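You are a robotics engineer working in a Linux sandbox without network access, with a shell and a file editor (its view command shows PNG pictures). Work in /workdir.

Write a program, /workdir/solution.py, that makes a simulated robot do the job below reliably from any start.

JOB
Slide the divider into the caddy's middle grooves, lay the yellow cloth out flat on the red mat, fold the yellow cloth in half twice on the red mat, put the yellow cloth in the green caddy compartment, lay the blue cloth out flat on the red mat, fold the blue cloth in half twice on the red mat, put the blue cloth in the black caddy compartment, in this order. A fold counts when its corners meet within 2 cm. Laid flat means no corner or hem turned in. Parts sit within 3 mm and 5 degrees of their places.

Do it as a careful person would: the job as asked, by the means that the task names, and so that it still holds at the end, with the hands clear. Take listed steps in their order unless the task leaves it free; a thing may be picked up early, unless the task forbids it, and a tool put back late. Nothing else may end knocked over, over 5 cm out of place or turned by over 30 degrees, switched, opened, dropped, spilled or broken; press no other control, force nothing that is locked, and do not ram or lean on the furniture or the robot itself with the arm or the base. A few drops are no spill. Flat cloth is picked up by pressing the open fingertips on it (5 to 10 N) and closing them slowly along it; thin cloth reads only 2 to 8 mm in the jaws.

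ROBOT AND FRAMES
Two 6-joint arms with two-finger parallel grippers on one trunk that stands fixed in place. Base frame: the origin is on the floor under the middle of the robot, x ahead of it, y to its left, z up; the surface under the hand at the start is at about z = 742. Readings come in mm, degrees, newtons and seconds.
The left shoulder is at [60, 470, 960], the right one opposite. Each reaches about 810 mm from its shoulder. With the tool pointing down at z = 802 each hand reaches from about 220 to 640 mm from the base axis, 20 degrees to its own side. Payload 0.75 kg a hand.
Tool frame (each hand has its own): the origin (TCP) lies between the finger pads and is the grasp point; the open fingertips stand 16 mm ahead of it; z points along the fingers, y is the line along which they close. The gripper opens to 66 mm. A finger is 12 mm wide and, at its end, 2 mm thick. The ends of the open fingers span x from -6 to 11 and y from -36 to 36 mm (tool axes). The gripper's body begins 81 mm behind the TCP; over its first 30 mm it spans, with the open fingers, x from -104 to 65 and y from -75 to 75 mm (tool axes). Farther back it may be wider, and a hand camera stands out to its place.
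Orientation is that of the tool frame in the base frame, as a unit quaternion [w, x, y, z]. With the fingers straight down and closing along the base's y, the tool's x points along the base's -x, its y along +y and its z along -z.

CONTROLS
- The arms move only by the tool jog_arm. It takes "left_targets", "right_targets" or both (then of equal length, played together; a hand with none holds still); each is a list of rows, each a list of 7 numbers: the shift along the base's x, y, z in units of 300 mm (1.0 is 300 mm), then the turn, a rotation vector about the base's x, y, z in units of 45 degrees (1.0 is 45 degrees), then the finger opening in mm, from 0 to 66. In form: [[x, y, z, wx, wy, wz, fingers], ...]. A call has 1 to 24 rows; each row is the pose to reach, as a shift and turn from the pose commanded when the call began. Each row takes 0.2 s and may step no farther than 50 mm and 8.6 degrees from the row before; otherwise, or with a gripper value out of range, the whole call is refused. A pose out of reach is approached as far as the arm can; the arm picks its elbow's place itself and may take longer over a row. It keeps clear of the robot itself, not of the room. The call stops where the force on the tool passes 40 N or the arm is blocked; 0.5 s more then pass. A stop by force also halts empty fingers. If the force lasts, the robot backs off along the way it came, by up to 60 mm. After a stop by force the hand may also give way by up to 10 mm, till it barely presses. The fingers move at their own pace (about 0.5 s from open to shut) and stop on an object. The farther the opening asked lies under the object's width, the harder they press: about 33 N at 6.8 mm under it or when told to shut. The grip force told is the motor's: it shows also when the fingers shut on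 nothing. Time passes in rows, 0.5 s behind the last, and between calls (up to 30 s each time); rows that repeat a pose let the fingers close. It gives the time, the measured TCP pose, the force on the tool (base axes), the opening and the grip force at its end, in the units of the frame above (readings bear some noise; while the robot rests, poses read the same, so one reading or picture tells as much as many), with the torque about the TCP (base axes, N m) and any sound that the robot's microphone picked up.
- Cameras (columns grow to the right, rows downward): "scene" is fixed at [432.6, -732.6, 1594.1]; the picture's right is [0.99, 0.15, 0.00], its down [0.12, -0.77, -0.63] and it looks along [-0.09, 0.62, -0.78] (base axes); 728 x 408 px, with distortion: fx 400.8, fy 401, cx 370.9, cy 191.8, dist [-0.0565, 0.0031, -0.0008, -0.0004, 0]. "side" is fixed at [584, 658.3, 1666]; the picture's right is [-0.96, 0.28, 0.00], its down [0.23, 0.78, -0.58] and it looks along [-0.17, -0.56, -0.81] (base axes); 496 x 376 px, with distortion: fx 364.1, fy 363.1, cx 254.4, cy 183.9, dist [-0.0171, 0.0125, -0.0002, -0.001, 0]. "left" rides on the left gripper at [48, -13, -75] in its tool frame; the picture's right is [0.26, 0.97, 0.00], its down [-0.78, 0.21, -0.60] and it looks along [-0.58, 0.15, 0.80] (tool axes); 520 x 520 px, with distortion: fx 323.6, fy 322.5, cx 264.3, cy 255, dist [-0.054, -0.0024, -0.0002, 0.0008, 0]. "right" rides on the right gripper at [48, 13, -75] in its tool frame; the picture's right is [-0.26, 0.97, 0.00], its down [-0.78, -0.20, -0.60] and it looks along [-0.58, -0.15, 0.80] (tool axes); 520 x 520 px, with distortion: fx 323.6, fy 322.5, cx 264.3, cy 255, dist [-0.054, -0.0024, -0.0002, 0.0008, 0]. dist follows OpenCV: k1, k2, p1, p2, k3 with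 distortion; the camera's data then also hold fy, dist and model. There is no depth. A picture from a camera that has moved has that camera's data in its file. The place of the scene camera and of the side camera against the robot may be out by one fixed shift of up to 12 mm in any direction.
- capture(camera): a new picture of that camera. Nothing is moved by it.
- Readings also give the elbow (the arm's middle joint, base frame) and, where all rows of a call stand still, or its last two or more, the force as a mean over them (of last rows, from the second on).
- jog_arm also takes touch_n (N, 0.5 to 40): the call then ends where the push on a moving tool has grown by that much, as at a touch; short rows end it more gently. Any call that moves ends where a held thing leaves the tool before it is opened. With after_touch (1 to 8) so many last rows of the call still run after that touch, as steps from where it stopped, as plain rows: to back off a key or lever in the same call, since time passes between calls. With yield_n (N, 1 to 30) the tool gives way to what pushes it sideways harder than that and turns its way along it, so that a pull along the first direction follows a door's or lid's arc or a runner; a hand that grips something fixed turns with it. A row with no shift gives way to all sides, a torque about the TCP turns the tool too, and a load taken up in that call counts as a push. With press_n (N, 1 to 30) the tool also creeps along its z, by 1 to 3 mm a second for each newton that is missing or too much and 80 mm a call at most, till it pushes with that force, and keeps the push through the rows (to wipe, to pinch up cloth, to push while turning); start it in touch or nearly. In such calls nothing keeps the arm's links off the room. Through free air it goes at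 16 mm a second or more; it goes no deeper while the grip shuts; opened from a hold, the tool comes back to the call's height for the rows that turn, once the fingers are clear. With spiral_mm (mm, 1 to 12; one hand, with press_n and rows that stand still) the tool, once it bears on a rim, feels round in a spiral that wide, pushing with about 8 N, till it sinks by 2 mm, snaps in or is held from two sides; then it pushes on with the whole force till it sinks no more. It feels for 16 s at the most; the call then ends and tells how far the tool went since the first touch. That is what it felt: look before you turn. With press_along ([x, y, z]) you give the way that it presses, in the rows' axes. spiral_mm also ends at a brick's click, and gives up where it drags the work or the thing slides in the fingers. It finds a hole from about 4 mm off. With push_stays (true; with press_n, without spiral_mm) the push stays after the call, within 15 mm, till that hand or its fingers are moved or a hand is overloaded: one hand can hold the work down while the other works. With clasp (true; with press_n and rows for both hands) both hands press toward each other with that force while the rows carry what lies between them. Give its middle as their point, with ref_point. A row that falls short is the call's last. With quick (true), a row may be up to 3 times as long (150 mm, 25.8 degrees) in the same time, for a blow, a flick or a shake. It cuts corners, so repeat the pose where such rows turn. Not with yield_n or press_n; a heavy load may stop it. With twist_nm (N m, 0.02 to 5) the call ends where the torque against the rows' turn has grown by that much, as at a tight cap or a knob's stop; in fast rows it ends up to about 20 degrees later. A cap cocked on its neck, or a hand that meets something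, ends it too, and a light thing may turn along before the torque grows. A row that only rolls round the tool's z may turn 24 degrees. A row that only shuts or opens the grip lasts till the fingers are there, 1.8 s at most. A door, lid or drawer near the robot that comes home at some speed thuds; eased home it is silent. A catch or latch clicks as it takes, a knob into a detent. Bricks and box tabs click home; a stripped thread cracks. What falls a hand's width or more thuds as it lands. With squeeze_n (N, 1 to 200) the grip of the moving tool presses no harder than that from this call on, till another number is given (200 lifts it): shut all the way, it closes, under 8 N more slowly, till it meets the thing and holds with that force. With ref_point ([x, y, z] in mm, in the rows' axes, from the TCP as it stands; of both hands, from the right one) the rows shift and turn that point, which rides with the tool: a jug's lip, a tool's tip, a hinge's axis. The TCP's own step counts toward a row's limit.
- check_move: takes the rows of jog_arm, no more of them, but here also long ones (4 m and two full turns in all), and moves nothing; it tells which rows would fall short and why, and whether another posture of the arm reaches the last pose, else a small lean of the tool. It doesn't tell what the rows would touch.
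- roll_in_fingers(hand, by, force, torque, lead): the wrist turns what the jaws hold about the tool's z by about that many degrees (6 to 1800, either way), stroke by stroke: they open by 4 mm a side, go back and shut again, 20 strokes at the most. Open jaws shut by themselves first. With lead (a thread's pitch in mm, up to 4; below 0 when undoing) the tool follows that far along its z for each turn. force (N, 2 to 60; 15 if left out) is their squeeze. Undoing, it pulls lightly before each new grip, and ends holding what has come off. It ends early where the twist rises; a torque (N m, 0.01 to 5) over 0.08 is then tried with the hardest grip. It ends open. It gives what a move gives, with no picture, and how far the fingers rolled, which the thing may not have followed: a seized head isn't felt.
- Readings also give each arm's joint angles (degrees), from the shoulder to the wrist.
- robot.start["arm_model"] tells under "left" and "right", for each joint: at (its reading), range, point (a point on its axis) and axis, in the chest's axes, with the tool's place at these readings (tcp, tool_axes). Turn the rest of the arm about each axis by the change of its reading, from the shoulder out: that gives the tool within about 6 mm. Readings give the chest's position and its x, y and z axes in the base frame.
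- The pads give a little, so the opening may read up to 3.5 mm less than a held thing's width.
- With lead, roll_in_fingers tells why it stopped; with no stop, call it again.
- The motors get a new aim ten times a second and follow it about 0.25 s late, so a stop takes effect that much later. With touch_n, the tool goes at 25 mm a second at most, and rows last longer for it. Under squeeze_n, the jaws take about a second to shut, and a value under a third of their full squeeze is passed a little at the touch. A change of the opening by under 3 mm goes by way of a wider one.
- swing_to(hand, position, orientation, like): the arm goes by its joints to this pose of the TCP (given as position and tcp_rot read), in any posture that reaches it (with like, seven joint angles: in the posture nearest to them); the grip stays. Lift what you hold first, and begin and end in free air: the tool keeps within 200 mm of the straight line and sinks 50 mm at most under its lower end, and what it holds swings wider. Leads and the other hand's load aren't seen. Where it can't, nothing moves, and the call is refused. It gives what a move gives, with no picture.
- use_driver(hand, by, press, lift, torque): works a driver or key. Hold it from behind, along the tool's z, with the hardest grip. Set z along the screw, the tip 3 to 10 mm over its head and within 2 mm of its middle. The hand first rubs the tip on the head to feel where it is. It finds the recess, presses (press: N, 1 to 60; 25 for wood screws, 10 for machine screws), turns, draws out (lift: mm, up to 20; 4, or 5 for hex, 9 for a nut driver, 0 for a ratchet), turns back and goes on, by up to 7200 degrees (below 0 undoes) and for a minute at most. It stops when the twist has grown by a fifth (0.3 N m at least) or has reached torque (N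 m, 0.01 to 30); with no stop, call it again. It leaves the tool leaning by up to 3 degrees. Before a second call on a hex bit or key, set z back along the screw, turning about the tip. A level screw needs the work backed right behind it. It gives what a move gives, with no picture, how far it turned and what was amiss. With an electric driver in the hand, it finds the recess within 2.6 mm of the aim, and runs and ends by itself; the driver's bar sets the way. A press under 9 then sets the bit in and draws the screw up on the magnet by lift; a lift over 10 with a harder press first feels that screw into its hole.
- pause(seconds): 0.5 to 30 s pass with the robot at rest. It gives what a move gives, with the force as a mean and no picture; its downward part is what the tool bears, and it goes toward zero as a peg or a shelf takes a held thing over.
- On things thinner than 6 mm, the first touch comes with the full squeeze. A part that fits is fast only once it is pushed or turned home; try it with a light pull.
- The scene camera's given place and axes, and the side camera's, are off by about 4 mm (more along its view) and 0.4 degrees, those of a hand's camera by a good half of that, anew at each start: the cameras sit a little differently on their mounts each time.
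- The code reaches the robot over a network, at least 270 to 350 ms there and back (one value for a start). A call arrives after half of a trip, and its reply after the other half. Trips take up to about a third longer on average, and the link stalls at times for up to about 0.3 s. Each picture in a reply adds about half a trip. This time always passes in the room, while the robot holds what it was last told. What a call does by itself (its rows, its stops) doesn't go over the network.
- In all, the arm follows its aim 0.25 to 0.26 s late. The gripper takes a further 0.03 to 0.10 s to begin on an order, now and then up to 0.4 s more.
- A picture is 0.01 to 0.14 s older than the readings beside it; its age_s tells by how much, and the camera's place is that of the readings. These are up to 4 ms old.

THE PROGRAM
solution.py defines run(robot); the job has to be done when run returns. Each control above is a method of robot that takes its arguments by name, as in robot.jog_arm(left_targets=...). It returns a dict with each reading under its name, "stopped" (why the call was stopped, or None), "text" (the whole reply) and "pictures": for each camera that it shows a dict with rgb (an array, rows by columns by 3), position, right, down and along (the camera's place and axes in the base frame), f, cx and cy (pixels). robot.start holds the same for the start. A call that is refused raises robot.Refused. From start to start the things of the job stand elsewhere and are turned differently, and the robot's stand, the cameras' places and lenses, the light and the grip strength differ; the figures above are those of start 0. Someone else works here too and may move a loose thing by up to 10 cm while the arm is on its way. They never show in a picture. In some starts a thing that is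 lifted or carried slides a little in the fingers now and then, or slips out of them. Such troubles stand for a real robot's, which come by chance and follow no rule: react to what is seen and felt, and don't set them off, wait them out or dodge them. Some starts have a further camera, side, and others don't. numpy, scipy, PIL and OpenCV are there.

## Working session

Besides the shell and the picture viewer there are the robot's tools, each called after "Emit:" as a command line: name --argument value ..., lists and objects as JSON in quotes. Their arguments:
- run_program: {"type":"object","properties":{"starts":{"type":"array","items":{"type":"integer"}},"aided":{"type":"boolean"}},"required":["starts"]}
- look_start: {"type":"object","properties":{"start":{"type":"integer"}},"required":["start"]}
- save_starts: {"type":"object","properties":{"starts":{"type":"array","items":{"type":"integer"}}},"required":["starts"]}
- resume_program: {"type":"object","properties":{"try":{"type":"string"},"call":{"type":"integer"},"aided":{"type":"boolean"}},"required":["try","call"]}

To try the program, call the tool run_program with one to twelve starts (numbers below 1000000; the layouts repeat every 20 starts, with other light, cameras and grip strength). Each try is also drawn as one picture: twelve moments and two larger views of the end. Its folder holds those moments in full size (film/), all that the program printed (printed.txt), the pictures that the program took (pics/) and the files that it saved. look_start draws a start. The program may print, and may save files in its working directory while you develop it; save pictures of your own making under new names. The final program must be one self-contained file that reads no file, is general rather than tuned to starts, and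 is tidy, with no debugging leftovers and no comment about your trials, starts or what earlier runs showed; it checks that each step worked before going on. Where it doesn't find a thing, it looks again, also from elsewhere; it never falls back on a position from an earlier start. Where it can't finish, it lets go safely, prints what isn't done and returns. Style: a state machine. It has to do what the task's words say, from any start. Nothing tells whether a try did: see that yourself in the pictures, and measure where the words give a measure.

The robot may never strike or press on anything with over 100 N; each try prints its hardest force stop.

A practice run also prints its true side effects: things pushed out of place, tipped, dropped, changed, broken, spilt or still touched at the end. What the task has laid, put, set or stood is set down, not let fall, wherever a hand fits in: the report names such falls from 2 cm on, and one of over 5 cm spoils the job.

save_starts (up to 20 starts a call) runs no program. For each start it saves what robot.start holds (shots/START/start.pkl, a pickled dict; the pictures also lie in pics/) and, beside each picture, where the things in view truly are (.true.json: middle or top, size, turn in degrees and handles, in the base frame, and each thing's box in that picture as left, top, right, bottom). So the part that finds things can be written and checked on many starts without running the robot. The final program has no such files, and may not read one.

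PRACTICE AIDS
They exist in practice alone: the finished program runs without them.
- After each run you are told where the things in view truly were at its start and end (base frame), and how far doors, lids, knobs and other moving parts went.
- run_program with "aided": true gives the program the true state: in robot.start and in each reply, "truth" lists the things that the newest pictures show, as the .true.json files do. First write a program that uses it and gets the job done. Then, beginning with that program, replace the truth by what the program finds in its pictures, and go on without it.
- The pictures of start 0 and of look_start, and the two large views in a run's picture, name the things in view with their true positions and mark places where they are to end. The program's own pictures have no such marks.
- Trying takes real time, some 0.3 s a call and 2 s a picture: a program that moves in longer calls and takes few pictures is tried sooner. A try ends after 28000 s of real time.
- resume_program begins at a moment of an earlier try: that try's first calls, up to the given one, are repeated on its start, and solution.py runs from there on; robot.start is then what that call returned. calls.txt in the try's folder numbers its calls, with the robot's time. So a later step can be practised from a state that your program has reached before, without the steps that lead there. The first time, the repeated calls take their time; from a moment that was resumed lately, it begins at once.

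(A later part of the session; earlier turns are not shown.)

```bash
cd /workdir; ls; ls src dev runs | head -100; wc -l src/*.py solution.py
```

```text
__pycache__
dev
pics
runs
shots
solution.py
src
start0
dev:
an1.py
an2.py
an3.py
an4.py
an5.py
an6.py
an7.py
base0.py
build.sh
cal.pkl
charts.py
charts2.py
cloth1.py
cloth2.py
common.py
corner_zoom.py
dv1.py
dv2.py
dv3.py
dv4.py
dv5.py
e1.py
e10.py
e11.py
e12.py
e13.py
e14.py
e15.py
e16.py
e2.py
e3.py
e4.py
e5.py
e6.py
e7.py
e8.py
e9.py
fake.py
fake_states.py
finger_left.npy
finger_right.npy
flow.py
fm.py
fold1.py
fr1.py
hook.py
lib.py
lock
pin1.py
pin2.py
show.py
src_v1
src_v2
src_v3
tools.py
watch.py
zoom.py

runs:
002_start0
003_start0
004_start0
004_start11
004_start19
004_start4
005_start0
005_start1
005_start11
005_start13
005_start2
005_start3
005_start4
005_start5
005_start6
005_start7
005_start8
005_start9
006_start0
006_start1
006_start10
006_start11
006_start2
006_start3
006_start4
006_start5
006_start6
006_start7
006_start8
006_start9
007_start0
007_start1
007_start10
007_start11
007_start2
007_start3
007_start4
007_start5
007_start6
007_start7
    83 src/a_geometry.py
   221 src/b_view.py
   325 src/c_arm.py
   160 src/d1_cloth_sight.py
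   135 src/d2_wood_sight.py
   193 src/e1_handling.py
    20 src/e2_machine.py
   186 src/e3_divider_job.py
   432 src/f_cloth_job.py
    59 src/g_job.py
  1947 solution.py
  3761 total
```

```bash
cd /workdir; cat src/f_cloth_job.py
```

```text
# ---------------------------------------------------------------- the work on one cloth

PINCH_TRIES = ((0.3, 7), (1.3, 10), (-1.0, 10))


def lookout(rig, mat, hand, x=10, y=205, z=1025, yaw=127):
    """A pose high on the hand's own side of the mat, its camera looking inward."""
    side = SIDE[hand]
    return rig.arms[hand].leaning(at(mat.world([x, y * side]), z), mat.yaw - yaw * side, grip=OPEN)


class ClothJob(Machine):
    FIRST = "inspect"
    LIMITS = dict(inspect=70, search=5, fetch=5, take_any=16, draw_out=40, take_tail=44, take_neighbour=24, smooth=18,
                  unroll=16, pull=16, rub=8, fold_once=8, check_once=8, fold_twice=7, check_twice=10, stow=6, check_stowed=4)

    def __init__(self, rig, mat, caddy, colour, side):
        self.rig, self.mat, self.caddy, self.colour, self.side = rig, mat, caddy, colour, side
        self.views, self.chart = [], None
        self.missed = []
        self.holder, self.last, self.smoothed, self.slid = None, None, 0, 0
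        self.cornered, self.drawn, self.rubbed, self.halved = False, 0, False, None
        self.lane = mat.origin[1] / 2

    @property
    def compartment(self):
        return self.caddy.world([self.side * Caddy.COMPARTMENT, 0])

    # -- looking

    def see(self, poses, fixed=False):
        for hand in poses:
            self.rig.untangle(hand)
        self.rig.move(poses)
        self.views = [self.rig.look(hand, self.mat) for hand in poses]
        self.views += [self.rig.look(camera) for camera in self.rig.fixed if fixed]
        self.chart = Chart(self.mat, self.colour, self.views)
        return self.chart.area > 3000

    def see_mat(self):
        return self.see({hand: lookout(self.rig, self.mat, hand) for hand in HANDS})

    def see_packet(self):
        place = Frame(0.25 * self.halved.middles[0] + 0.75 * self.halved.middles[2], self.mat.yaw)
        return self.see({hand: lookout(self.rig, place, hand, 0, 150, 930, 90) for hand in HANDS})

    def is_on_mat(self):
        return (np.abs(self.mat.local(self.chart.outline()[0])) < MAT_HALF + 3).all()

    def is_flat(self):
        quad = Quad(self.chart)
        return (self.is_on_mat() and quad.free > 0.85 and quad.sides.min() > CLOTH - 11
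                and self.chart.area > 0.965 * CLOTH ** 2 and quad.missing.max() < 9 and quad.ragged < 9)

    def best_corner(self, hand, cost):
        def total(corner):
            return corner.doubt + cost(corner) + 1.5 * sum(length(corner.tip - tip) < 25 for tip in self.missed)

        corners = [corner for corner in self.chart.corners()
                   if corner_pinch(self.rig, hand, corner, corner.inward, OPEN, 0) is not None]
        return min(corners, key=total, default=None)

    def near_corners(self):
        """The two ends of the hem nearest to the robot, if the cloth lies mostly open."""
        if self.chart.area < 0.68 * CLOTH ** 2:
            return None
        corners = self.chart.corners()
        ends = {hand: min(corners, key=lambda corner: length(corner.tip - spot) + 4 * corner.doubt)
                for hand, spot in zip(HANDS, Quad(self.chart).corners)}
        return ends if 215 < length(ends["left"].tip - ends["right"].tip) < CLOTH + 20 else None

    # -- taking hold

    def take(self, corners, closings, opening, turn_by, depth):
        """Pinch corners, aiming again from just above them. Gives whether all are held."""
        rig, hands = self.rig, list(corners)

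        def aim(hand, attempt):
            corner = corners[hand]
            closing = closings[hand] if attempt < 2 else left_of(closings[hand]) + closings[hand]
            pose = corner_pinch(rig, hand, corner, closing, opening, turn_by, depth + 5 * attempt)
            if pose and length(pose.lean) > 8:
                return corner_pinch(rig, hand, corner, closing, opening, turn_by, depth + 5 * attempt + 4) or pose
            return pose

        for attempt, (tilt, press) in enumerate(PINCH_TRIES):
            aims = {hand: aim(hand, attempt) for hand in corners}
            if None in aims.values() or rig.move({hand: viewing(pose) for hand, pose in aims.items()}):
                break
            closer = Chart(self.mat, self.colour, self.views + [rig.look(hand, self.mat) for hand in corners])
            if closer.area < 3000 or not attempt and closer.has_left(self.chart):
                return False
            seen = closer.corners()
            for hand, corner in corners.items():
                again = min(seen, key=lambda other: length(other.tip - corner.tip) + 4 * other.doubt, default=corner)
                corners[hand] = again if length(again.tip - corner.tip) < (40 if attempt else 25) else corner
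            aims = {hand: aim(hand, attempt) or pose for hand, pose in aims.items()}
            if pinch(rig, {hand: tilted(pose, toward(rig.arms[hand].radial(pose.tip)), tilt)
                           for hand, pose in aims.items()}, press=press):
                self.missed = []
                return True
            corners = {hand: corner for hand, corner in corners.items() if not rig.holds(hand)}
            unpinch(rig, dict.fromkeys(corners, np.zeros(2)), opening)
        self.missed += [corner.tip for corner in corners.values()]
        let_go(rig, [hand for hand in hands if rig.holds(hand)], opening)
        return False

    def take_along_hem(self, hand, corner, opening, turn_by, depth):
        longer = max(corner.runs, key=lambda end: length(end - corner.tip))
        return self.take({hand: corner}, {hand: unit(longer - corner.tip)}, opening, turn_by, depth)

    def start_again(self):
        let_go(self.rig, [hand for hand in HANDS if self.rig.arms[hand].grip == 0], OPEN)
        return "inspect"

    def held_gap(self):
        return length(self.rig.pose("left").tip - self.rig.pose("right").tip)

    # -- states

    def inspect(self):
        if not (self.see_mat() and self.is_on_mat()):
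            self.views += [self.rig.look(camera) for camera in self.rig.fixed]
            rough = Chart(self.mat, self.colour, self.views)
            x, y = self.mat.local(rough.middle) if rough.area > 3000 else (30, 320)
            self.chart = rough
            if y > 150:
                self.see({"left": lookout(self.rig, self.mat, "left", x - 20, y + 60, 1025, 90)}, fixed=True)
            if self.chart.area < 3000:
                return "search"
        quad = Quad(self.chart)
        last, self.last = self.last, None
        if self.is_flat():
            return "fold_once"
        if self.near_corners() is None:
            return "take_any"
        if last == "smooth":
            return "unroll"
        if last == "unroll" and self.chart.area > 0.88 * CLOTH ** 2:
            return "pull"
        if last == "pull" and self.chart.area > 0.96 * CLOTH ** 2 and quad.missing.max() > 9 and not self.rubbed:
            return "rub"
        if last in ("pull", "rub") and self.chart.area > 0.93 * CLOTH ** 2 and self.slid < 2:
            return "unroll"
        return "smooth" if self.smoothed < 3 and quad.sides[0] > CLOTH - 60 else "take_any"

    def search(self):
        """Look for the cloth farther off, on both sides."""
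        rig = self.rig
        x, y = 90 * toward(135 * self.visits["search"]) + [0, 340]
        if self.see({"left": lookout(rig, self.mat, "left", x, y, 1060, 70)}, fixed=True):
            return "fetch"
        caddy, self.views = see_caddy(rig, self.mat, self.caddy, self.visits["search"] - 1)
        self.caddy = caddy or self.caddy
        self.chart = Chart(self.caddy, self.colour, self.views, Caddy.FLOOR + 3)
        return "fetch" if self.chart.area > 3000 else "inspect"

    def fetch(self):
        """Pinch the cloth wherever there is room for the fingers, and bring it to the middle of the mat."""
        rig, chart = self.rig, self.chart
        spots = chart.mat.world(np.argwhere(chart.mask) + chart.LOW)
        local = np.abs(self.caddy.local(spots))
        room = np.minimum(np.abs((Caddy.HALF - local).min(axis=1)), np.where(local[:, 1] < 140, local[:, 0], 99))
        depth = ndimage.distance_transform_edt(chart.mask)[chart.mask]
        spot = spots[np.argmax(np.minimum(depth, 45) - 3 * np.maximum(45 - room, 0) - spots[:, 0] / 50)]
        hand = "left" if self.mat.local(spot)[1] > 0 else "right"
        pose = pinch_at(rig, hand, spot, toward(rig.arms[hand].radial(spot) + 90), PINCH + 8, z=Caddy.FLOOR + 4)
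        if pose and not rig.move({hand: pose.but(by=120 * UP)}) and pinch(rig, {hand: pose}, press=9):
            far, near = self.mat.world([20, -SIDE[hand] * 20]), self.mat.world([-60, SIDE[hand] * 70])
            rig.move({hand: [Pose(at(xy, z), pose.yaw, grip=0) for xy, z in
                             ((spot, 1080), (far, 1080), (far, 950), (near, 790))]}, step=36)
        return self.start_again()

    def take_any(self):
        """Take the corner that looks most like a single layer."""
        self.holder = "left" if self.mat.local(self.chart.middle)[1] > 30 else "right"
        corner = self.best_corner(self.holder, lambda c: -min(length(end - c.tip) for end in c.runs) / 80)
        if corner is None:
            return "fetch"
        self.smoothed, self.drawn, self.cornered = 0, 0, False
        taken = self.take_along_hem(self.holder, corner, OPEN, wrap(-70 * SIDE[self.holder] - heading(corner.inward)), 14)
        return "draw_out" if taken else "inspect"

    def trail(self):
        """Where the holding hand begins and ends when it draws the cloth out."""
        side, y = SIDE[self.holder], 0.6 * self.mat.origin[1]
        return np.array([265, y - side * 170]), np.array([620, y + side * 130])

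    def draw_out(self):
        """Let the cloth hang from one hand and draw it over the mat, so that a corner trails behind."""
        rig, hand, (start, end) = self.rig, self.holder, self.trail()
        now, radial = rig.pose(hand), rig.arms[hand].radial((start + end) / 2)
        yaw = radial + wrap(now.yaw - radial + 65 * (self.drawn > 0), 280)
        here = now.tip[:2]
        way = [Pose(at(here, 980), now.yaw, grip=0), Pose(at((here + start) / 2, 1215), yaw, grip=0),
               Pose(at(start, 1215), yaw, grip=0)]
        fall = [Pose(at(start + share * (end - start), z), yaw, grip=0) for share, z in ((0.1, 1160), (0.75, 985), (1, 850))]
        self.drawn += 1
        if rig.move({hand: way}, rest=3) or rig.move({hand: fall}, step=32) or not rig.holds(hand):
            return self.start_again()
        return "take_tail"

    def take_tail(self):
        """Take the trailing corner if it lies flat. Held by two opposite corners, the cloth is laid as a triangle."""
        rig, hand, anchor = self.rig, OTHER[self.holder], self.rig.pose(self.holder).tip[:2]
        start, end = self.trail()
        pose = rig.arms[hand].aiming(at(0.62 * start + 0.38 * end, MAT_Z), -SIDE[hand] * 130, 8, 350)
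        if not self.see({hand: pose}, fixed=True):
            return self.start_again()
        farthest = np.linalg.norm(self.chart.outline()[0] - anchor, axis=1).max()

        def cost(corner):
            hem = min(length(run - corner.tip) for run in corner.runs)
            return (farthest - length(corner.tip - anchor)) / 15 + max(70 - hem, 0) / 30

        corner = self.best_corner(hand, cost)
        self.note = corner and (round(corner.doubt, 1), round(cost(corner), 1), round(farthest))
        if corner is None or corner.doubt + cost(corner) > 1.2 + 0.35 * self.drawn or len(self.missed) > 1:
            self.missed = []
            return "draw_out" if self.drawn < 7 else self.start_again()
        nearer = min(corner.edges, key=lambda edge: edge[0])
        if not self.take({hand: corner}, {hand: nearer}, PINCH, -SIDE[hand] * 100, 14):
            return "take_tail"
        opposite = self.cornered or farthest > 350
        if opposite and not lay(rig, np.array([282, self.mat.origin[1] + 20]), 90, self.held_gap() + 10, 205, 320):
            return self.start_again()
        let_go(rig, [self.holder], OPEN)
        self.holder, self.cornered, self.drawn = hand, True, 0
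        return "take_neighbour" if opposite else "draw_out"

    def take_neighbour(self):
        """Take the trailing tip, which is a corner next to the held one, and lay the cloth open."""
        hand, anchor = OTHER[self.holder], self.rig.pose(self.holder).tip[:2]
        if not self.see({hand: lookout(self.rig, self.mat, hand, 30, 130, 1010, 110)}, fixed=True):
            return self.start_again()

        def outer_hem(corner):
            return max(corner.runs, key=lambda end: unit(end - corner.tip) @ unit(corner.tip - anchor)) - corner.tip

        def cost(corner):
            fits = corner.tip[0] - anchor[0] > 150 and 200 < length(corner.tip - anchor) < CLOTH + 10
            return (length(outer_hem(corner)) < 90) * 0.7 + (not fits) * 9 - (corner.tip[0] - anchor[0] - 200) / 100

        corner = self.best_corner(hand, cost)
        if corner is None or corner.doubt + cost(corner) > 2.7 or len(self.missed) > 2:
            self.missed = []
            return "draw_out"
        turn_by = wrap(90 - heading(SIDE[hand] * (corner.tip - anchor)))
        if not (self.take({hand: corner}, {hand: unit(outer_hem(corner))}, PINCH, turn_by, 14)
                if length(outer_hem(corner)) >= 90 else self.take_along_hem(hand, corner, PINCH, turn_by, 14)):
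            return "take_neighbour"
        span = np.clip(self.held_gap(), CLOTH - 2 * PINCH + 20, CLOTH - 24)
        lay(self.rig, np.array([598, self.lane]), 90, span, 255, -345)
        self.last = "open"
        return self.start_again()

    def smooth(self):
        """Lift the cloth by its near hem and draw it flat."""
        corners = self.near_corners()
        hem = corners["left"].tip - corners["right"].tip
        self.smoothed += 1
        if not self.take(corners, dict.fromkeys(HANDS, left_of(unit(hem))), PINCH, wrap(90 - heading(hem)), 12):
            return "inspect"
        if not lay(self.rig, np.array([284, self.lane]), 90, self.held_gap() + 6, 240, 330):
            return self.start_again()
        let_go(self.rig, HANDS, PINCH + 12)
        self.last, self.slid, self.rubbed = "smooth", 0, False
        return "inspect"

    def shortfall(self):
        """By how much the cloth is shorter than it should be from its near hem to its far one."""
        quad = Quad(self.chart)
        lines = np.linspace(quad.corners[0], quad.corners[1], 31)[1:-1]
        steps = np.arange(-40, 360)[:, None] * unit(quad.middles[2] - quad.middles[0])
        return CLOTH - min(self.chart.covers(start + steps).sum() for start in lines[1:-1])

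    def slide_by_side(self, side, distance):
        """Slide the cloth by two of its corners, outward over the side between them."""
        shape = Folded(self.chart)
        outward = -shape.inwards[side]
        along = left_of(outward)
        ends = [(shape.tips[side] + 22 * along - 15 * outward, distance * outward - 8 * along),
                (shape.tips[(side + 1) % 4] - 22 * along - 15 * outward, distance * outward + 8 * along)]
        ends.sort(key=lambda end: -end[0][1])
        sweep(self.rig, *({hand: end[k] for hand, end in zip(HANDS, ends)} for k in (0, 1)))

    def unroll(self):
        """Slide the cloth away from its tucked hem, which clings to the mat and rolls out."""
        room = 640 - self.chart.outline()[0][:, 0].max()
        self.slide_by_side(2, max(min(2 * self.shortfall() + 10, room), 20))
        self.last, self.slid = "unroll", self.slid + 1
        return "inspect"

    def pull(self):
        """Slide the cloth back, which draws the last wrinkles out."""
        reaches = self.chart.outline()[0][:, 0]
        wanted = max(2 * self.shortfall() + 10, reaches.max() - self.mat.origin[0] - MAT_HALF[0] + 30)
        self.slide_by_side(0, max(min(wanted, reaches.min() - 265), 20))
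        self.last = "pull"
        return "inspect"

    def rub(self):
        """Press on a turned-in corner and slide it inward, so that its tip stays behind on the mat."""
        quad = Quad(self.chart)
        worst = quad.missing.argmax()
        inward = unit(self.chart.middle - quad.corners[worst])
        spot = quad.corners[worst] + (quad.missing[worst] + 8) * inward
        hand = "left" if spot[1] > 0 else "right"
        sweep(self.rig, {hand: spot}, {hand: 42 * inward}, {hand: -(42 + V['rub']) * inward})
        self.last, self.rubbed = "rub", True
        return "inspect"

    def pinch_both(self, poses, shift=None):
        """Come down with both hands and pinch, shifting meanwhile if it is at an edge. Gives whether both hold."""
        rig = self.rig
        high = {hand: pose.but(by=at((0, SIDE[hand] * max(0, 130 - SIDE[hand] * pose.tip[1])), 150))
                for hand, pose in poses.items()}
        if rig.move({hand: [high[hand], pose.but(by=100 * UP)] for hand, pose in poses.items()}):
            return False
        if Chart(self.mat, self.colour, [rig.look(hand, self.mat) for hand in poses]).has_left(self.chart):
            return False
        for tilt, press in PINCH_TRIES:
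            empty = {hand: pose for hand, pose in poses.items() if not rig.holds(hand)}
            if shift is None:
                empty = {hand: tilted(pose, toward(rig.arms[hand].radial(pose.tip)), tilt) for hand, pose in empty.items()}
            if pinch(rig, empty, None if shift is None else dict.fromkeys(empty, shift), press):
                return True
            unpinch(rig, {hand: np.zeros(2) if shift is None else -0.9 * shift for hand in poses if not rig.holds(hand)}, PINCH)
        return False

    def fold_once(self):
        """Lift the cloth by the ends of its middle line, and lay the hanging halves down together."""
        right, left = Quad(self.chart).middles[1::2]
        inward = 12 * unit(left - right)
        poses = crease_pinches(self.rig, left - inward, right + inward, PINCH)
        if not (poses and self.pinch_both(poses) and lay(self.rig, np.array([430, 80]), 0, self.held_gap() + 18, 124, 185, 20)):
            return self.start_again()
        let_go(self.rig, HANDS, 22, MAT_Z + 11, (0, 14))
        return "check_once"

    def check_once(self):
        if not self.see_mat():
            return "inspect"
        self.halved = Quad(self.chart)
        return "fold_twice" if self.halved.sides[::2].max() < 164 and self.halved.sides[1::2].min() > 275 else "inspect"

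    def fold_twice(self):
        """Take both layers at the two near corners, and turn that half over onto the far one."""
        rig, quad, bite = self.rig, self.halved, V['bite']
        way, opening = unit(quad.middles[2] - quad.middles[0]), bite + 13
        inset = (13 if V['two'] else 28) * left_of(way)
        firsts = crease_pinches(rig, *(quad.corners[:2] + [-inset, inset] + (bite - opening / 2) * way), opening)
        lasts = {hand: rig.arms[hand].leaning(at(corner - side * (inset + 5 * unit(inset)) - V['short'] * way, MAT_Z + 10),
                                              heading(way) + 90 * side, least=17, grip=0)
                 for (hand, side), corner in zip(SIDE.items(), quad.corners[:1:-1])}
        if firsts is None or None in lasts.values():
            return "inspect"
        if not V['two']:
            del firsts['left'], lasts['left']
        if not self.pinch_both({hand: tilted(pose, -way, 3.5) for hand, pose in firsts.items()}, way * (opening / 2 + 4)):
            return self.start_again()
        arcs = {}
        for hand, last in lasts.items():
            now = rig.pose(hand)
            radius = length(last.tip - now.tip) / 2
            arcs[hand] = [now.blend(last.but(yaw=now.yaw + wrap(last.yaw - now.yaw)), (1 - toward(angle)[0]) / 2)
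                          .but(by=V['arc'] * radius * toward(angle)[1] * UP) for angle in range(30, 170, 20)]
        if rig.move(arcs, step=20) or not touch_down(rig, lasts):
            return self.start_again()
        self.before_release()
        opened = {hand: rig.pose(hand).but(grip=22) for hand in lasts}
        rig.move({hand: [pose, pose, pose.but(by=at(30 * way, V['rise'])), pose.but(by=at(30 * way + SIDE[hand] * 40 * left_of(way), 70))]
                  for hand, pose in opened.items()}, step=15)
        return "check_twice"

    def before_release(self):
        pass

    def overhangs(self):
        """How far the two free corners of the upper half lie beyond those of the lower one, and outside them."""
        quad, points = self.halved, self.chart.outline()[0]
        way = unit(quad.middles[2] - quad.middles[0])
        axes = [np.array([way, side * left_of(way)]) for side in (1, -1)]
        offsets = [(points - corner) @ axis.T for corner, axis in zip(quad.corners[:1:-1], axes)]
        return np.array([offset[np.argmax(offset @ [1, 0.35])] for offset in offsets])

    def check_twice(self):
        if not self.see_packet():
            return "inspect"
        self.note = self.overhangs().round().tolist()
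        return "stow" if Folded(self.chart).sides.max() < 178 and self.chart.area < 27000 else "inspect"

    def stow(self):
        """Lift the packet by the middle of its four hems, and lay it into the compartment."""
        rig, shape = self.rig, Folded(self.chart)
        rig.move({"left": lookout(rig, self.mat, "left")})
        self.caddy = see_caddy(rig, self.mat, self.caddy)[0] or self.caddy
        edge, inward, way = shape.middles[1], shape.inwards[1], toward(-90 + wrap(self.caddy.yaw, 180))
        turn_by = wrap(heading(way) - heading(-inward))
        pose = edge_pinch(rig, "right", edge, inward, 36, 7, turn_by)
        if pose is None or rig.move({"right": viewing(pose)}):
            return "inspect"
        if Chart(self.mat, self.colour, [rig.look("right", self.mat)]).has_left(self.chart):
            return "check_twice"
        if not pinch(rig, {"right": pose}, {"right": inward * (pose.grip / 2 + 4)}):
            let_go(rig, ["right"], PINCH)
            return "check_twice"
        now = rig.pose("right")

        def station(along, height, tilt=0):
            tip = at(self.compartment + along * way, Caddy.FLOOR + height)
            return Pose(tip, now.yaw + turn_by, -tilt * way, 0).with_tip_at(tip)

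        rig.move({"right": [now.but(by=at(inward * 25, 90), lean=(0, 0)), now.but(by=at(inward * 50, 190), lean=(0, 0)),
                            station(-120, 190)]}, step=34, rest=2)
        if rig.holds("right"):
            rig.move({"right": [station(-120, 145), station(-65, 122), station(0, 60, 10), station(40, 24, 20),
                                station(56, 14, 20)]}, step=22)
        let_go(rig, ["right"], 26, Caddy.FLOOR + 12 if rig.holds("right") else np.inf, 8 * way)
        return "check_stowed"

    def check_stowed(self):
        rig = self.rig
        rig.move({"right": rig.pose("right").but(by=60 * UP, grip=OPEN)})
        rig.move({"right": rig.arms["right"].aiming(at(self.compartment - [0, 25], Caddy.FLOOR), 90, -2, 380)})
        self.views = [rig.look("right")]
        self.chart = Chart(self.caddy, self.colour, self.views, Caddy.FLOOR + 4)
        if self.chart.area < 3000:
            return "inspect"
        return "done" if Folded(self.chart).sides.max() < 175 and self.chart.area > 17000 else "fetch"
```

```bash
cd /workdir; cat src/e1_handling.py src/e2_machine.py src/g_job.py dev/e16.py dev/hook.py dev/build.sh
```

```text
# ---------------------------------------------------------------- pinching and laying cloth

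CLOTH = 296.0
PINCH = 48.0


def pinch_at(rig, hand, xy, closing, opening, turn_by=0.0, z=MAT_Z):
    """The pose for a pinch there that leaves the wrist room to turn by so much, or None."""
    arm = rig.arms[hand]
    liked = arm.radial(xy) - np.clip(turn_by / 2, -70, 70)
    off = wrap(heading(closing) + 90 - liked, 180)
    for yaw in (liked + off, liked + off - math.copysign(180, off)):
        pose = arm.leaning(at(xy, z + 1), yaw, level=True, grip=opening)
        if pose and arm.within_turn(xy, yaw) == yaw and (
                not rig.holds(OTHER[hand]) or rig.clearance({hand: pose}) > 5):
            return pose
    return None


def tilted(pose, way, degrees):
    """The pose with the fingertip on that side lower than the other."""
    closing = unit(pose.matrix[:2, 1])
    return pose.but(lean=pose.lean - degrees * closing * np.sign(closing @ way)).with_tip_at(pose.tip)


def edge_pinch(rig, hand, edge, inward, bite, tilt, turn_by=0.0):
    """A pinch with one fingertip on the mat, which takes all the layers at an edge, or None."""
    opening = bite + 13
    pose = pinch_at(rig, hand, edge + inward * (bite - opening / 2), inward, opening, turn_by)
    return pose and tilted(pose, -inward, tilt)


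def corner_pinch(rig, hand, corner, closing, opening, turn_by, depth=12.0):
    """A pinch so deep inside a corner, along a hem or the diagonal, as near to a direction as the arm can do it."""
    angle = math.radians(np.clip(corner.angle, 20, 170))
    choices = [(corner.tip + corner.inward * depth * min(1 / math.sin(angle / 2), 2.0), corner.inward)]
    for k, hem in enumerate(corner.edges):
        inside = left_of(hem) * (1 - 2 * k)
        choices.append((corner.tip + depth * inside + hem * (depth + np.clip(depth / math.tan(angle), 0, 18)), hem))
    poses = (pinch_at(rig, hand, outer + way * opening / 2, way, opening, turn_by)
             for outer, way in sorted(choices, key=lambda choice: -abs(choice[1] @ closing)))
    return next((pose for pose in poses if pose is not None), None)


def viewing(pose):
    """The pose drawn back so that its camera sees the place of the pinch."""
    return pose.but(by=pose.matrix @ [25, 0, -115])


def inward_lean(gap):
    """How far the fingertips of two hands lean toward each other to keep the grippers apart."""
    return float(np.clip((164 - gap) / 4, 0, 25))


def crease_pinches(rig, left_spot, right_spot, opening):
    """Pinches across a line at two of its points, or None."""
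    poses = {}
    lean = inward_lean(length(left_spot - right_spot))
    for hand, spot, other in (("left", left_spot, right_spot), ("right", right_spot, left_spot)):
        arm, inward = rig.arms[hand], unit(other - spot)
        tip = at(spot, MAT_Z + 1)
        pose = Pose(tip, heading(inward) + (180 if lean else 0), lean * inward, opening).with_tip_at(tip)
        extra = arm.least_lean(arm.read_of(pose), inward, 38 - lean)
        if extra is None:
            return None
        total = lean + extra + min(extra, 2)
        poses[hand] = pose.but(lean=total * inward).with_tip_at(tip + at(inward, 0.3) * min(total, 5))
    return poses


def touch_down(rig, poses):
    """Set the fingertips on the cloth, making up for the arm's lag on the last stretch."""
    if rig.move({hand: pose.but(by=22 * UP) for hand, pose in poses.items()}, step=36):
        return False
    misses = {hand: (pose.tip - rig.pose(hand).tip) * [1, 1, 0] for hand, pose in poses.items()}
    if max(map(length, misses.values())) > 16:
        return False
    for share in (0.7, 0.3, 0):
        if rig.move({hand: pose.but(by=UP + share * misses[hand]) for hand, pose in poses.items()}, step=12):
            return False
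        poses = {hand: pose for hand, pose in poses.items() if rig.pose(hand).tip[2] > pose.tip[2] + 7}
        if not poses:
            break
    return True


def pressed_lag(rig, hand, shift):
    """By how much pressing fingertips stay behind in a shift: only the turn of the whole arm lags."""
    sideways = toward(rig.arms[hand].radial(rig.pose(hand).position) + 90)
    return 14 * sideways * np.clip(sideways @ shift / 6, -1, 1)


def sweep(rig, spots, *legs):
    """Press the fingertips on the cloth and slide them, by one shift after the other."""
    poses = {}
    for hand, spot in spots.items():
        stops = np.cumsum([spot] + [shifts[hand] for shifts in legs], axis=0)
        outermost = max(stops, key=lambda xy: length(xy - rig.arms[hand].shoulder[:2]))
        pose = rig.arms[hand].leaning(at(outermost, MAT_Z + 1), -SIDE[hand] * 60, grip=3.0)
        if pose is None:
            return
        poses[hand] = pose.with_tip_at(at(spot, MAT_Z + 1))
    if rig.move({hand: pose.but(by=70 * UP) for hand, pose in poses.items()}) or not touch_down(rig, poses):
        return
    for shifts in legs:
        count = math.ceil(max(map(length, shifts.values())) / 9)
        rows = {}
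        for hand, shift in shifts.items():
            lag = pressed_lag(rig, hand, shift)
            rows[hand] = [rig.read(hand)] * 3 + [rig.read(hand).but(by=at(shift * k / count + lag * min(k / 2, 1), 0))
                                                 for k in range(1, count + 1)]
        rig.jog(rows, press_n=4, press_along=[0, 0, -1])
    rig.move({hand: rig.pose(hand).but(by=70 * UP) for hand in poses})


V = dict(bite=33, arc=0.6, rise=10, two=True, rub=0, short=22)


def pinch(rig, poses, shifts=None, press=7):
    """Press the open fingertips on the cloth and close them, shifting meanwhile. Gives whether all hold it."""
    if not touch_down(rig, poses):
        return False
    rows = {}
    for hand, pose in poses.items():
        shift = (shifts or {}).get(hand, np.zeros(2))
        lag = pressed_lag(rig, hand, shift)
        rows[hand] = [rig.read(hand).but(grip=pose.grip * (1 - share), by=at(share * shift + min(3 * share, 1) * lag, 0))
                      for share in np.r_[np.zeros(6), np.arange(1, 7) / 6, 1, 1]]
    rig.jog(rows, press_n=press, press_along=[0, 0, -1], squeeze_n=40)
    for _ in range(2):
        if any(rig.opening(hand) > 7 for hand in poses):
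            rig.jog({hand: [rig.read(hand)] * 2 for hand in poses}, press_n=7, press_along=[0, 0, -1])
    slack = [hand for hand in poses if rig.squeeze(hand) < 15 and rig.opening(hand) > 0.6]
    if slack:
        rig.jog({hand: [rig.read(hand).but(grip=grip) for grip in (rig.opening(hand) + 1.5, 0, 0)] for hand in slack})
    return all(map(rig.holds, poses))


def unpinch(rig, shifts, opening):
    """Open the fingers while they press and slide, which draws the pinched ridge flat, and lift them."""
    shares = (0, 0, 0.2, 0.4, 0.6, 0.8, 1, 1)
    rig.jog({hand: [rig.read(hand).but(grip=opening * share, by=at(shift * share, 0)) for share in shares]
             for hand, shift in shifts.items()}, press_n=6, press_along=[0, 0, -1])
    rig.move({hand: rig.pose(hand).but(by=50 * UP) for hand in shifts})


def lay(rig, end, chord, span, hang, travel, tilt=0.0):
    """Let the cloth hang between both hands, and lay it down by drawing it along to an end.

    The line from the right hand to the left turns to the heading chord. A travel above zero goes
    to the left of that line. The hem lands on a gentle slope, so that it trails. Gives whether
    both hands still hold.
    """
    now = {hand: rig.pose(hand) for hand in HANDS}
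    line = (now["left"].tip - now["right"].tip)[:2]
    middle = now["right"].tip[:2] + line / 2
    turn_by = wrap(chord - heading(line))
    path = travel * toward(chord + 90)
    start = end - path

    def pose(hand, spot, height, turned, gap, tilted):
        arm, across = rig.arms[hand], SIDE[hand] * toward(heading(line) + turned * turn_by)
        tip = at(spot + across * gap / 2, MAT_Z + height)
        yaw = arm.within_turn(tip, now[hand].yaw + turned * turn_by)
        back = tilted * tilt * (SIDE[hand] * path[1] > 0) * unit(path)
        return Pose(tip, yaw, -inward_lean(gap) * across - back, 0).with_tip_at(tip)

    rise = [(middle, 100, 0.1, min(length(line), span) - 6, 0), ((middle + start) / 2, hang + 60, 0.7, span - 8, 0),
            (start, hang + 35, 1, span - 6, 0)]
    landed = 1 - (hang - 50) / abs(travel)
    fall = [(start + share * path, height, 1, span - 4, share) for share, height in ((landed, hang - 40), (1, 11))]
    for stations, step, rest in ((rise, 40, 2), (fall, 20 + hang / 18, 0)):
        stopped = rig.move({hand: [pose(hand, *station) for station in stations] for hand in HANDS}, step, rest)
        if stopped or not all(map(rig.holds, HANDS)):
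            return False
    return True


def let_go(rig, hands, opening, z=MAT_Z + 4, away=(0.0, 0.0), outward=0.0):
    """Bring the fingertips down to a height, open them, and draw them out of the cloth."""
    ways = {}
    for hand in hands:
        now = rig.pose(hand)
        upright = now.but(lean=(0, 0)) if now.tip[2] > z + 60 else now
        down = upright.with_tip_at(at(now.tip, min(z, now.tip[2])))
        aside = at(np.add(away, (0, SIDE[hand] * outward)), 0)
        ways[hand] = [down, down.but(grip=opening), down.but(grip=opening),
                      down.but(grip=opening, by=aside - (20 - outward / 2) * down.matrix[:, 2]),
                      down.but(grip=opening, by=aside + 30 * UP - 45 * down.matrix[:, 2])]
    if ways:
        rig.move(ways, step=36)


# ---------------------------------------------------------------- state machines

class Machine:
    """States are methods that give the name of the next state; each may be entered only so often."""

    FIRST = None
    LIMITS = {}

    def work(self):
        """Gives whether the machine came to its goal."""
        self.visits = dict.fromkeys(self.LIMITS, 0)
        state = self.FIRST
        while state != "done":
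            self.visits[state] += 1
            if self.visits[state] > self.LIMITS[state]:
                return False
            state = getattr(self, state)()
        return True


# ---------------------------------------------------------------- the whole job

class Job(Machine):
    FIRST = "find_mat"
    LIMITS = dict(find_mat=5, set_divider=1, stow_yellow=1, stow_blue=1, give_up=0)
    STEPS = dict(set_divider="sliding the divider into the caddy's middle grooves",
                 stow_yellow="laying out, folding and stowing the yellow cloth",
                 stow_blue="laying out, folding and stowing the blue cloth")

    def __init__(self, rig):
        self.rig = rig
        self.mat = self.caddy = self.green_side = None
        self.to_do = dict(self.STEPS)

    def after(self, state, worked):
        if not worked:
            return "give_up"
        del self.to_do[state]
        return next(iter(self.to_do), "done")

    def find_mat(self):
        rig, attempt = self.rig, self.visits["find_mat"] - 1
        if attempt:
            rig.move({hand: Pose([380 - 20 * attempt, side * 330, 1060], -side * (45 + 15 * attempt))
                      for hand, side in SIDE.items()})
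        mats = [find_mat(rig.picture(camera)) for camera in (HANDS if attempt > 1 else rig.fixed)]
        mats = [mat for mat in mats if mat]
        if not mats:
            return "find_mat"
        self.mat = Frame(np.mean([mat.origin for mat in mats], axis=0), np.mean([mat.yaw for mat in mats]))
        rig.calibrate(self.mat)
        return "set_divider"

    def set_divider(self):
        job = DividerJob(self.rig, self.mat)
        worked = job.work()
        self.caddy, self.green_side = job.caddy, job.green_side
        return self.after("set_divider", worked)

    def stow_yellow(self):
        return self.after("stow_yellow", ClothJob(self.rig, self.mat, self.caddy, "yellow", self.green_side).work())

    def stow_blue(self):
        return self.after("stow_blue", ClothJob(self.rig, self.mat, self.caddy, "blue", -self.green_side).work())


def run(robot):
    rig = Rig(robot)
    job = Job(rig)
    try:
        job.work()
    except robot.Refused as refusal:
        print("A move was refused:", refusal)
    let_go(rig, [hand for hand in HANDS if rig.arms[hand].grip == 0], OPEN)
    for hand in HANDS:
        rig.park(hand)
    print("Not done: " + "; ".join(job.to_do.values()) if job.to_do else "The job is done.")
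def before_release(self):
    snap(self.rig, ['right', 'left'] if V['two'] else ['right'], 'held')
ClothJob.before_release = before_release
def close_ups(self):
    rig, q = self.rig, self.halved
    rig.move({h: rig.arms[h].aiming(at(c - [25, 0], 748), -SIDE[h] * 80, 48, 215) for h, c in zip(HANDS, q.corners[:1:-1])}); snap(rig, HANDS, 'closeup')
_check = ClothJob.check_twice
def check_twice(self):
    out = _check(self)
    if self.chart.area > 3000: close_ups(self)
    return out
ClothJob.check_twice = check_twice
_stowed = ClothJob.check_stowed
def check_stowed(self):
    out = _stowed(self); rig = self.rig
    rig.move({'right': rig.arms['right'].aiming(at(self.compartment + [30, -30], 750), 30, 15, 240)}); snap(rig, ['right'], 'closeup')
    return 'done' if out == 'fetch' else out
ClothJob.check_stowed = check_stowed
_once = ClothJob.fold_once
COUNT = [0]
def fold_once(self):
    k = K + 5 * COUNT[0]; COUNT[0] += 1
    V.update(two=k % 4 != 3, bite=[32, 39][k % 2 if k % 4 != 3 else k // 4 % 2], arc=[0.55, 0.8][k // 2 % 2], rise=[8, 25][k // 4 % 2]); self.note = dict(V)
    return _once(self)
ClothJob.fold_once = fold_once
_pinch = pinch
def pinch(rig, poses, shifts=None, press=7):
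    out = _pinch(rig, poses, shifts, press)
    say('PINCH', STATE[0], out, [(h, rig.opening(h), rig.squeeze(h)) for h in poses])
    if shifts: snap(rig, list(poses), 'shut')
    return out
_move = Rig.move
def wrapped(rig, ways, step=44.0, rest=0, **k):
    out = _move(rig, ways, step, rest, **k)
    if rest and any(s in STATE[0] for s in ('draw_out2', 'stow')): snap(rig, list(rig.fixed), 'hang')
    return out
Rig.move = wrapped
def experiment(robot):
    global CLOCK, K; CLOCK = 600; K = start_number(robot) % 12
    V['rub'] = [0, 25][K % 2]
    _run(robot)


# ---- development hooks
import pickle, time, traceback, os, json, glob, sys
np.set_printoptions(suppress=True, precision=1, linewidth=170)
STATE = ['start']
def stack_tag():
    names = []; f = sys._getframe(1)
    while f:
        names.append(f.f_code.co_name); f = f.f_back
    skip = {'stack_tag', 'call', 'jog', 'move', 'look', 'picture', '_logged_look', '_logged_jog', '_logged_move', 'wrapped', 'work', 'run', 'experiment', '<module>', '<listcomp>', '<dictcomp>', 'snap', 'see_mat', 'take_along_hem', 'lay_by_near_hem', 'slide_by_side', '_run'}
    names = names[:names.index('work')] if 'work' in names else names[:6]
    names = [n for n in names if n not in skip][::-1]
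    return STATE[0] + ' ' + '.'.join(names[1:])
class Logged:
    def __init__(s, robot):
        s._r = robot; s.start = robot.start; s.Refused = robot.Refused; s.log = []; s.n = 0; s.t0 = time.time(); s.last = robot.start; s.tag = ''
    def __getattr__(s, name):
        f = getattr(s._r, name)
        def call(**kw):
            t = time.time()
            rep = f(**kw); s.n += 1; tag = stack_tag() + s.tag
            if name == 'capture':
                s.log.append(('cap', kw['camera'], dict(rep, reading=s.last, tag=tag, n=s.n)))
            else:
                if 'clock' in rep: s.last = rep
                s.log.append((name, kw, dict(rep, tag=tag, n=s.n, real=time.time() - t)))
            return rep
        return call
def say(*more):
    with open('trace.txt', 'a') as f: print(*more, file=f)
_jog = Rig.jog
def _logged_jog(rig, rows, **k):
    before = rig.reading['clock']; out = _jog(rig, rows, **k); r = rig.reading
    say('#%d %s t=%.1f n%d' % (rig.robot.n, stack_tag(), r['clock'], len(list(rows.values())[0])), (r['stopped'] or '')[:80], 'REACH' if 'out of reach' in r['text'] else '',
        *['| %s tip%s aim%s yaw%.0f lean%s F%s o%.1f g%.0f' % (h[0], rig.pose(h).tip, rig.arms[h].true_of(rows[h][-1]).tip, rig.pose(h).yaw, rig.pose(h).lean.round(), np.array(r[h + '_contact_force']).round(), r[h + '_opening'], r[h + '_gripper_force']) for h in rows])
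    return out
Rig.jog = _logged_jog
_move0 = Rig.move
def _logged_move(rig, *a, **k):
    out = _move0(rig, *a, **k)
    if out: say('   MOVE', stack_tag(), out[:200])
    return out
Rig.move = _logged_move
_look = Rig.look
def _logged_look(self, camera, *a, **k):
    v = _look(self, camera, *a, **k)
    p = self.robot.log[-1][2]['pictures'][camera]
    p['raw'] = {k: p[k] for k in ('position', 'right', 'down', 'along')}
    p['position'] = v.position; p['right'], p['down'], p['along'] = v.axes; p['cast'] = v.cast
    return v
Rig.look = _logged_look
def snap(rig, cams, tag):
    rig.robot.tag = ' ' + tag
    for c in cams: rig.look(c)
    rig.robot.tag = ''
def start_number(robot):
    return int(os.getcwd().split('start')[-1].split('_')[0])
def checkpoint(rig, name, **extra):
    pickle.dump(dict(arms={h: a.__dict__ for h, a in rig.arms.items()}, fixed=rig.fixed, casts=rig.casts, n=rig.robot.n, **extra), open('cp_%s.pkl' % name, 'wb'))
def wrap_states(cls):
    for name in [n for n in cls.LIMITS if hasattr(cls, n)]:
        def make(name, f):
            def wrapped(self):
                STATE[0] = '%s:%s%d' % (getattr(self, 'colour', 'd')[0], name, self.visits[name])
                if self.rig.reading['clock'] > globals().get('CLOCK', 1e9) + (100 if re.search('fold|check|stow', name) else 0):
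                    say('== CLOCK'); self.visits[name] = 999; return name
                out = f(self); more = ''
                if name in ('inspect', 'check_once', 'check_twice', 'check_stowed') and self.chart is not None and self.chart.area > 3000:
                    q = Quad(self.chart)
                    more = '%dk %s m%.0f r%.0f' % (self.chart.area // 1000, q.sides.round().astype(int), q.missing.max(), q.ragged)
                    if name != 'inspect':
                        fo = Folded(self.chart); more = '%.1fk %s b%s' % (self.chart.area / 1000, fo.sides.round().astype(int), np.round(fo.bulges).astype(int))
                    say('   corners', q.corners.round().tolist(), 'free %.2f' % q.free)
                say('==', STATE[0], '->', out, 't=%.0f real=%.0f' % (self.rig.reading['clock'], time.time() - self.rig.robot.t0), more, self.__dict__.pop('note', ''))
                return out
            return wrapped
        setattr(cls, name, make(name, getattr(cls, name)))
for _c in Machine.__subclasses__(): wrap_states(_c)
_cal = Rig.calibrate
def _logged_cal(rig, mat):
    _cal(rig, mat); say('calibrated', mat.origin, rig.arms['left'].errors, rig.arms['right'].errors, rig.fixed); checkpoint(rig, 'start', mat=mat.__dict__)
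Rig.calibrate = _logged_cal
_run = globals().get('run')
def run(robot):
    robot = Logged(robot)
    try:
        (globals().get('experiment') or _run)(robot)
    except Exception:
        traceback.print_exc(file=open('trace.txt', 'a')); print(traceback.format_exc()[-600:])
    finally:
        pickle.dump(robot.log, open('log.pkl', 'wb'))
#!/bin/bash
# build.sh [experiment.py ...]: concatenates src (and the hooks with an experiment) into solution.py
cd /workdir
if [ -n "$1" ]; then cat src/*.py dev/hook.py "$@" > solution.py; else cat src/*.py > solution.py; fi
python3 -m py_compile solution.py && date
```

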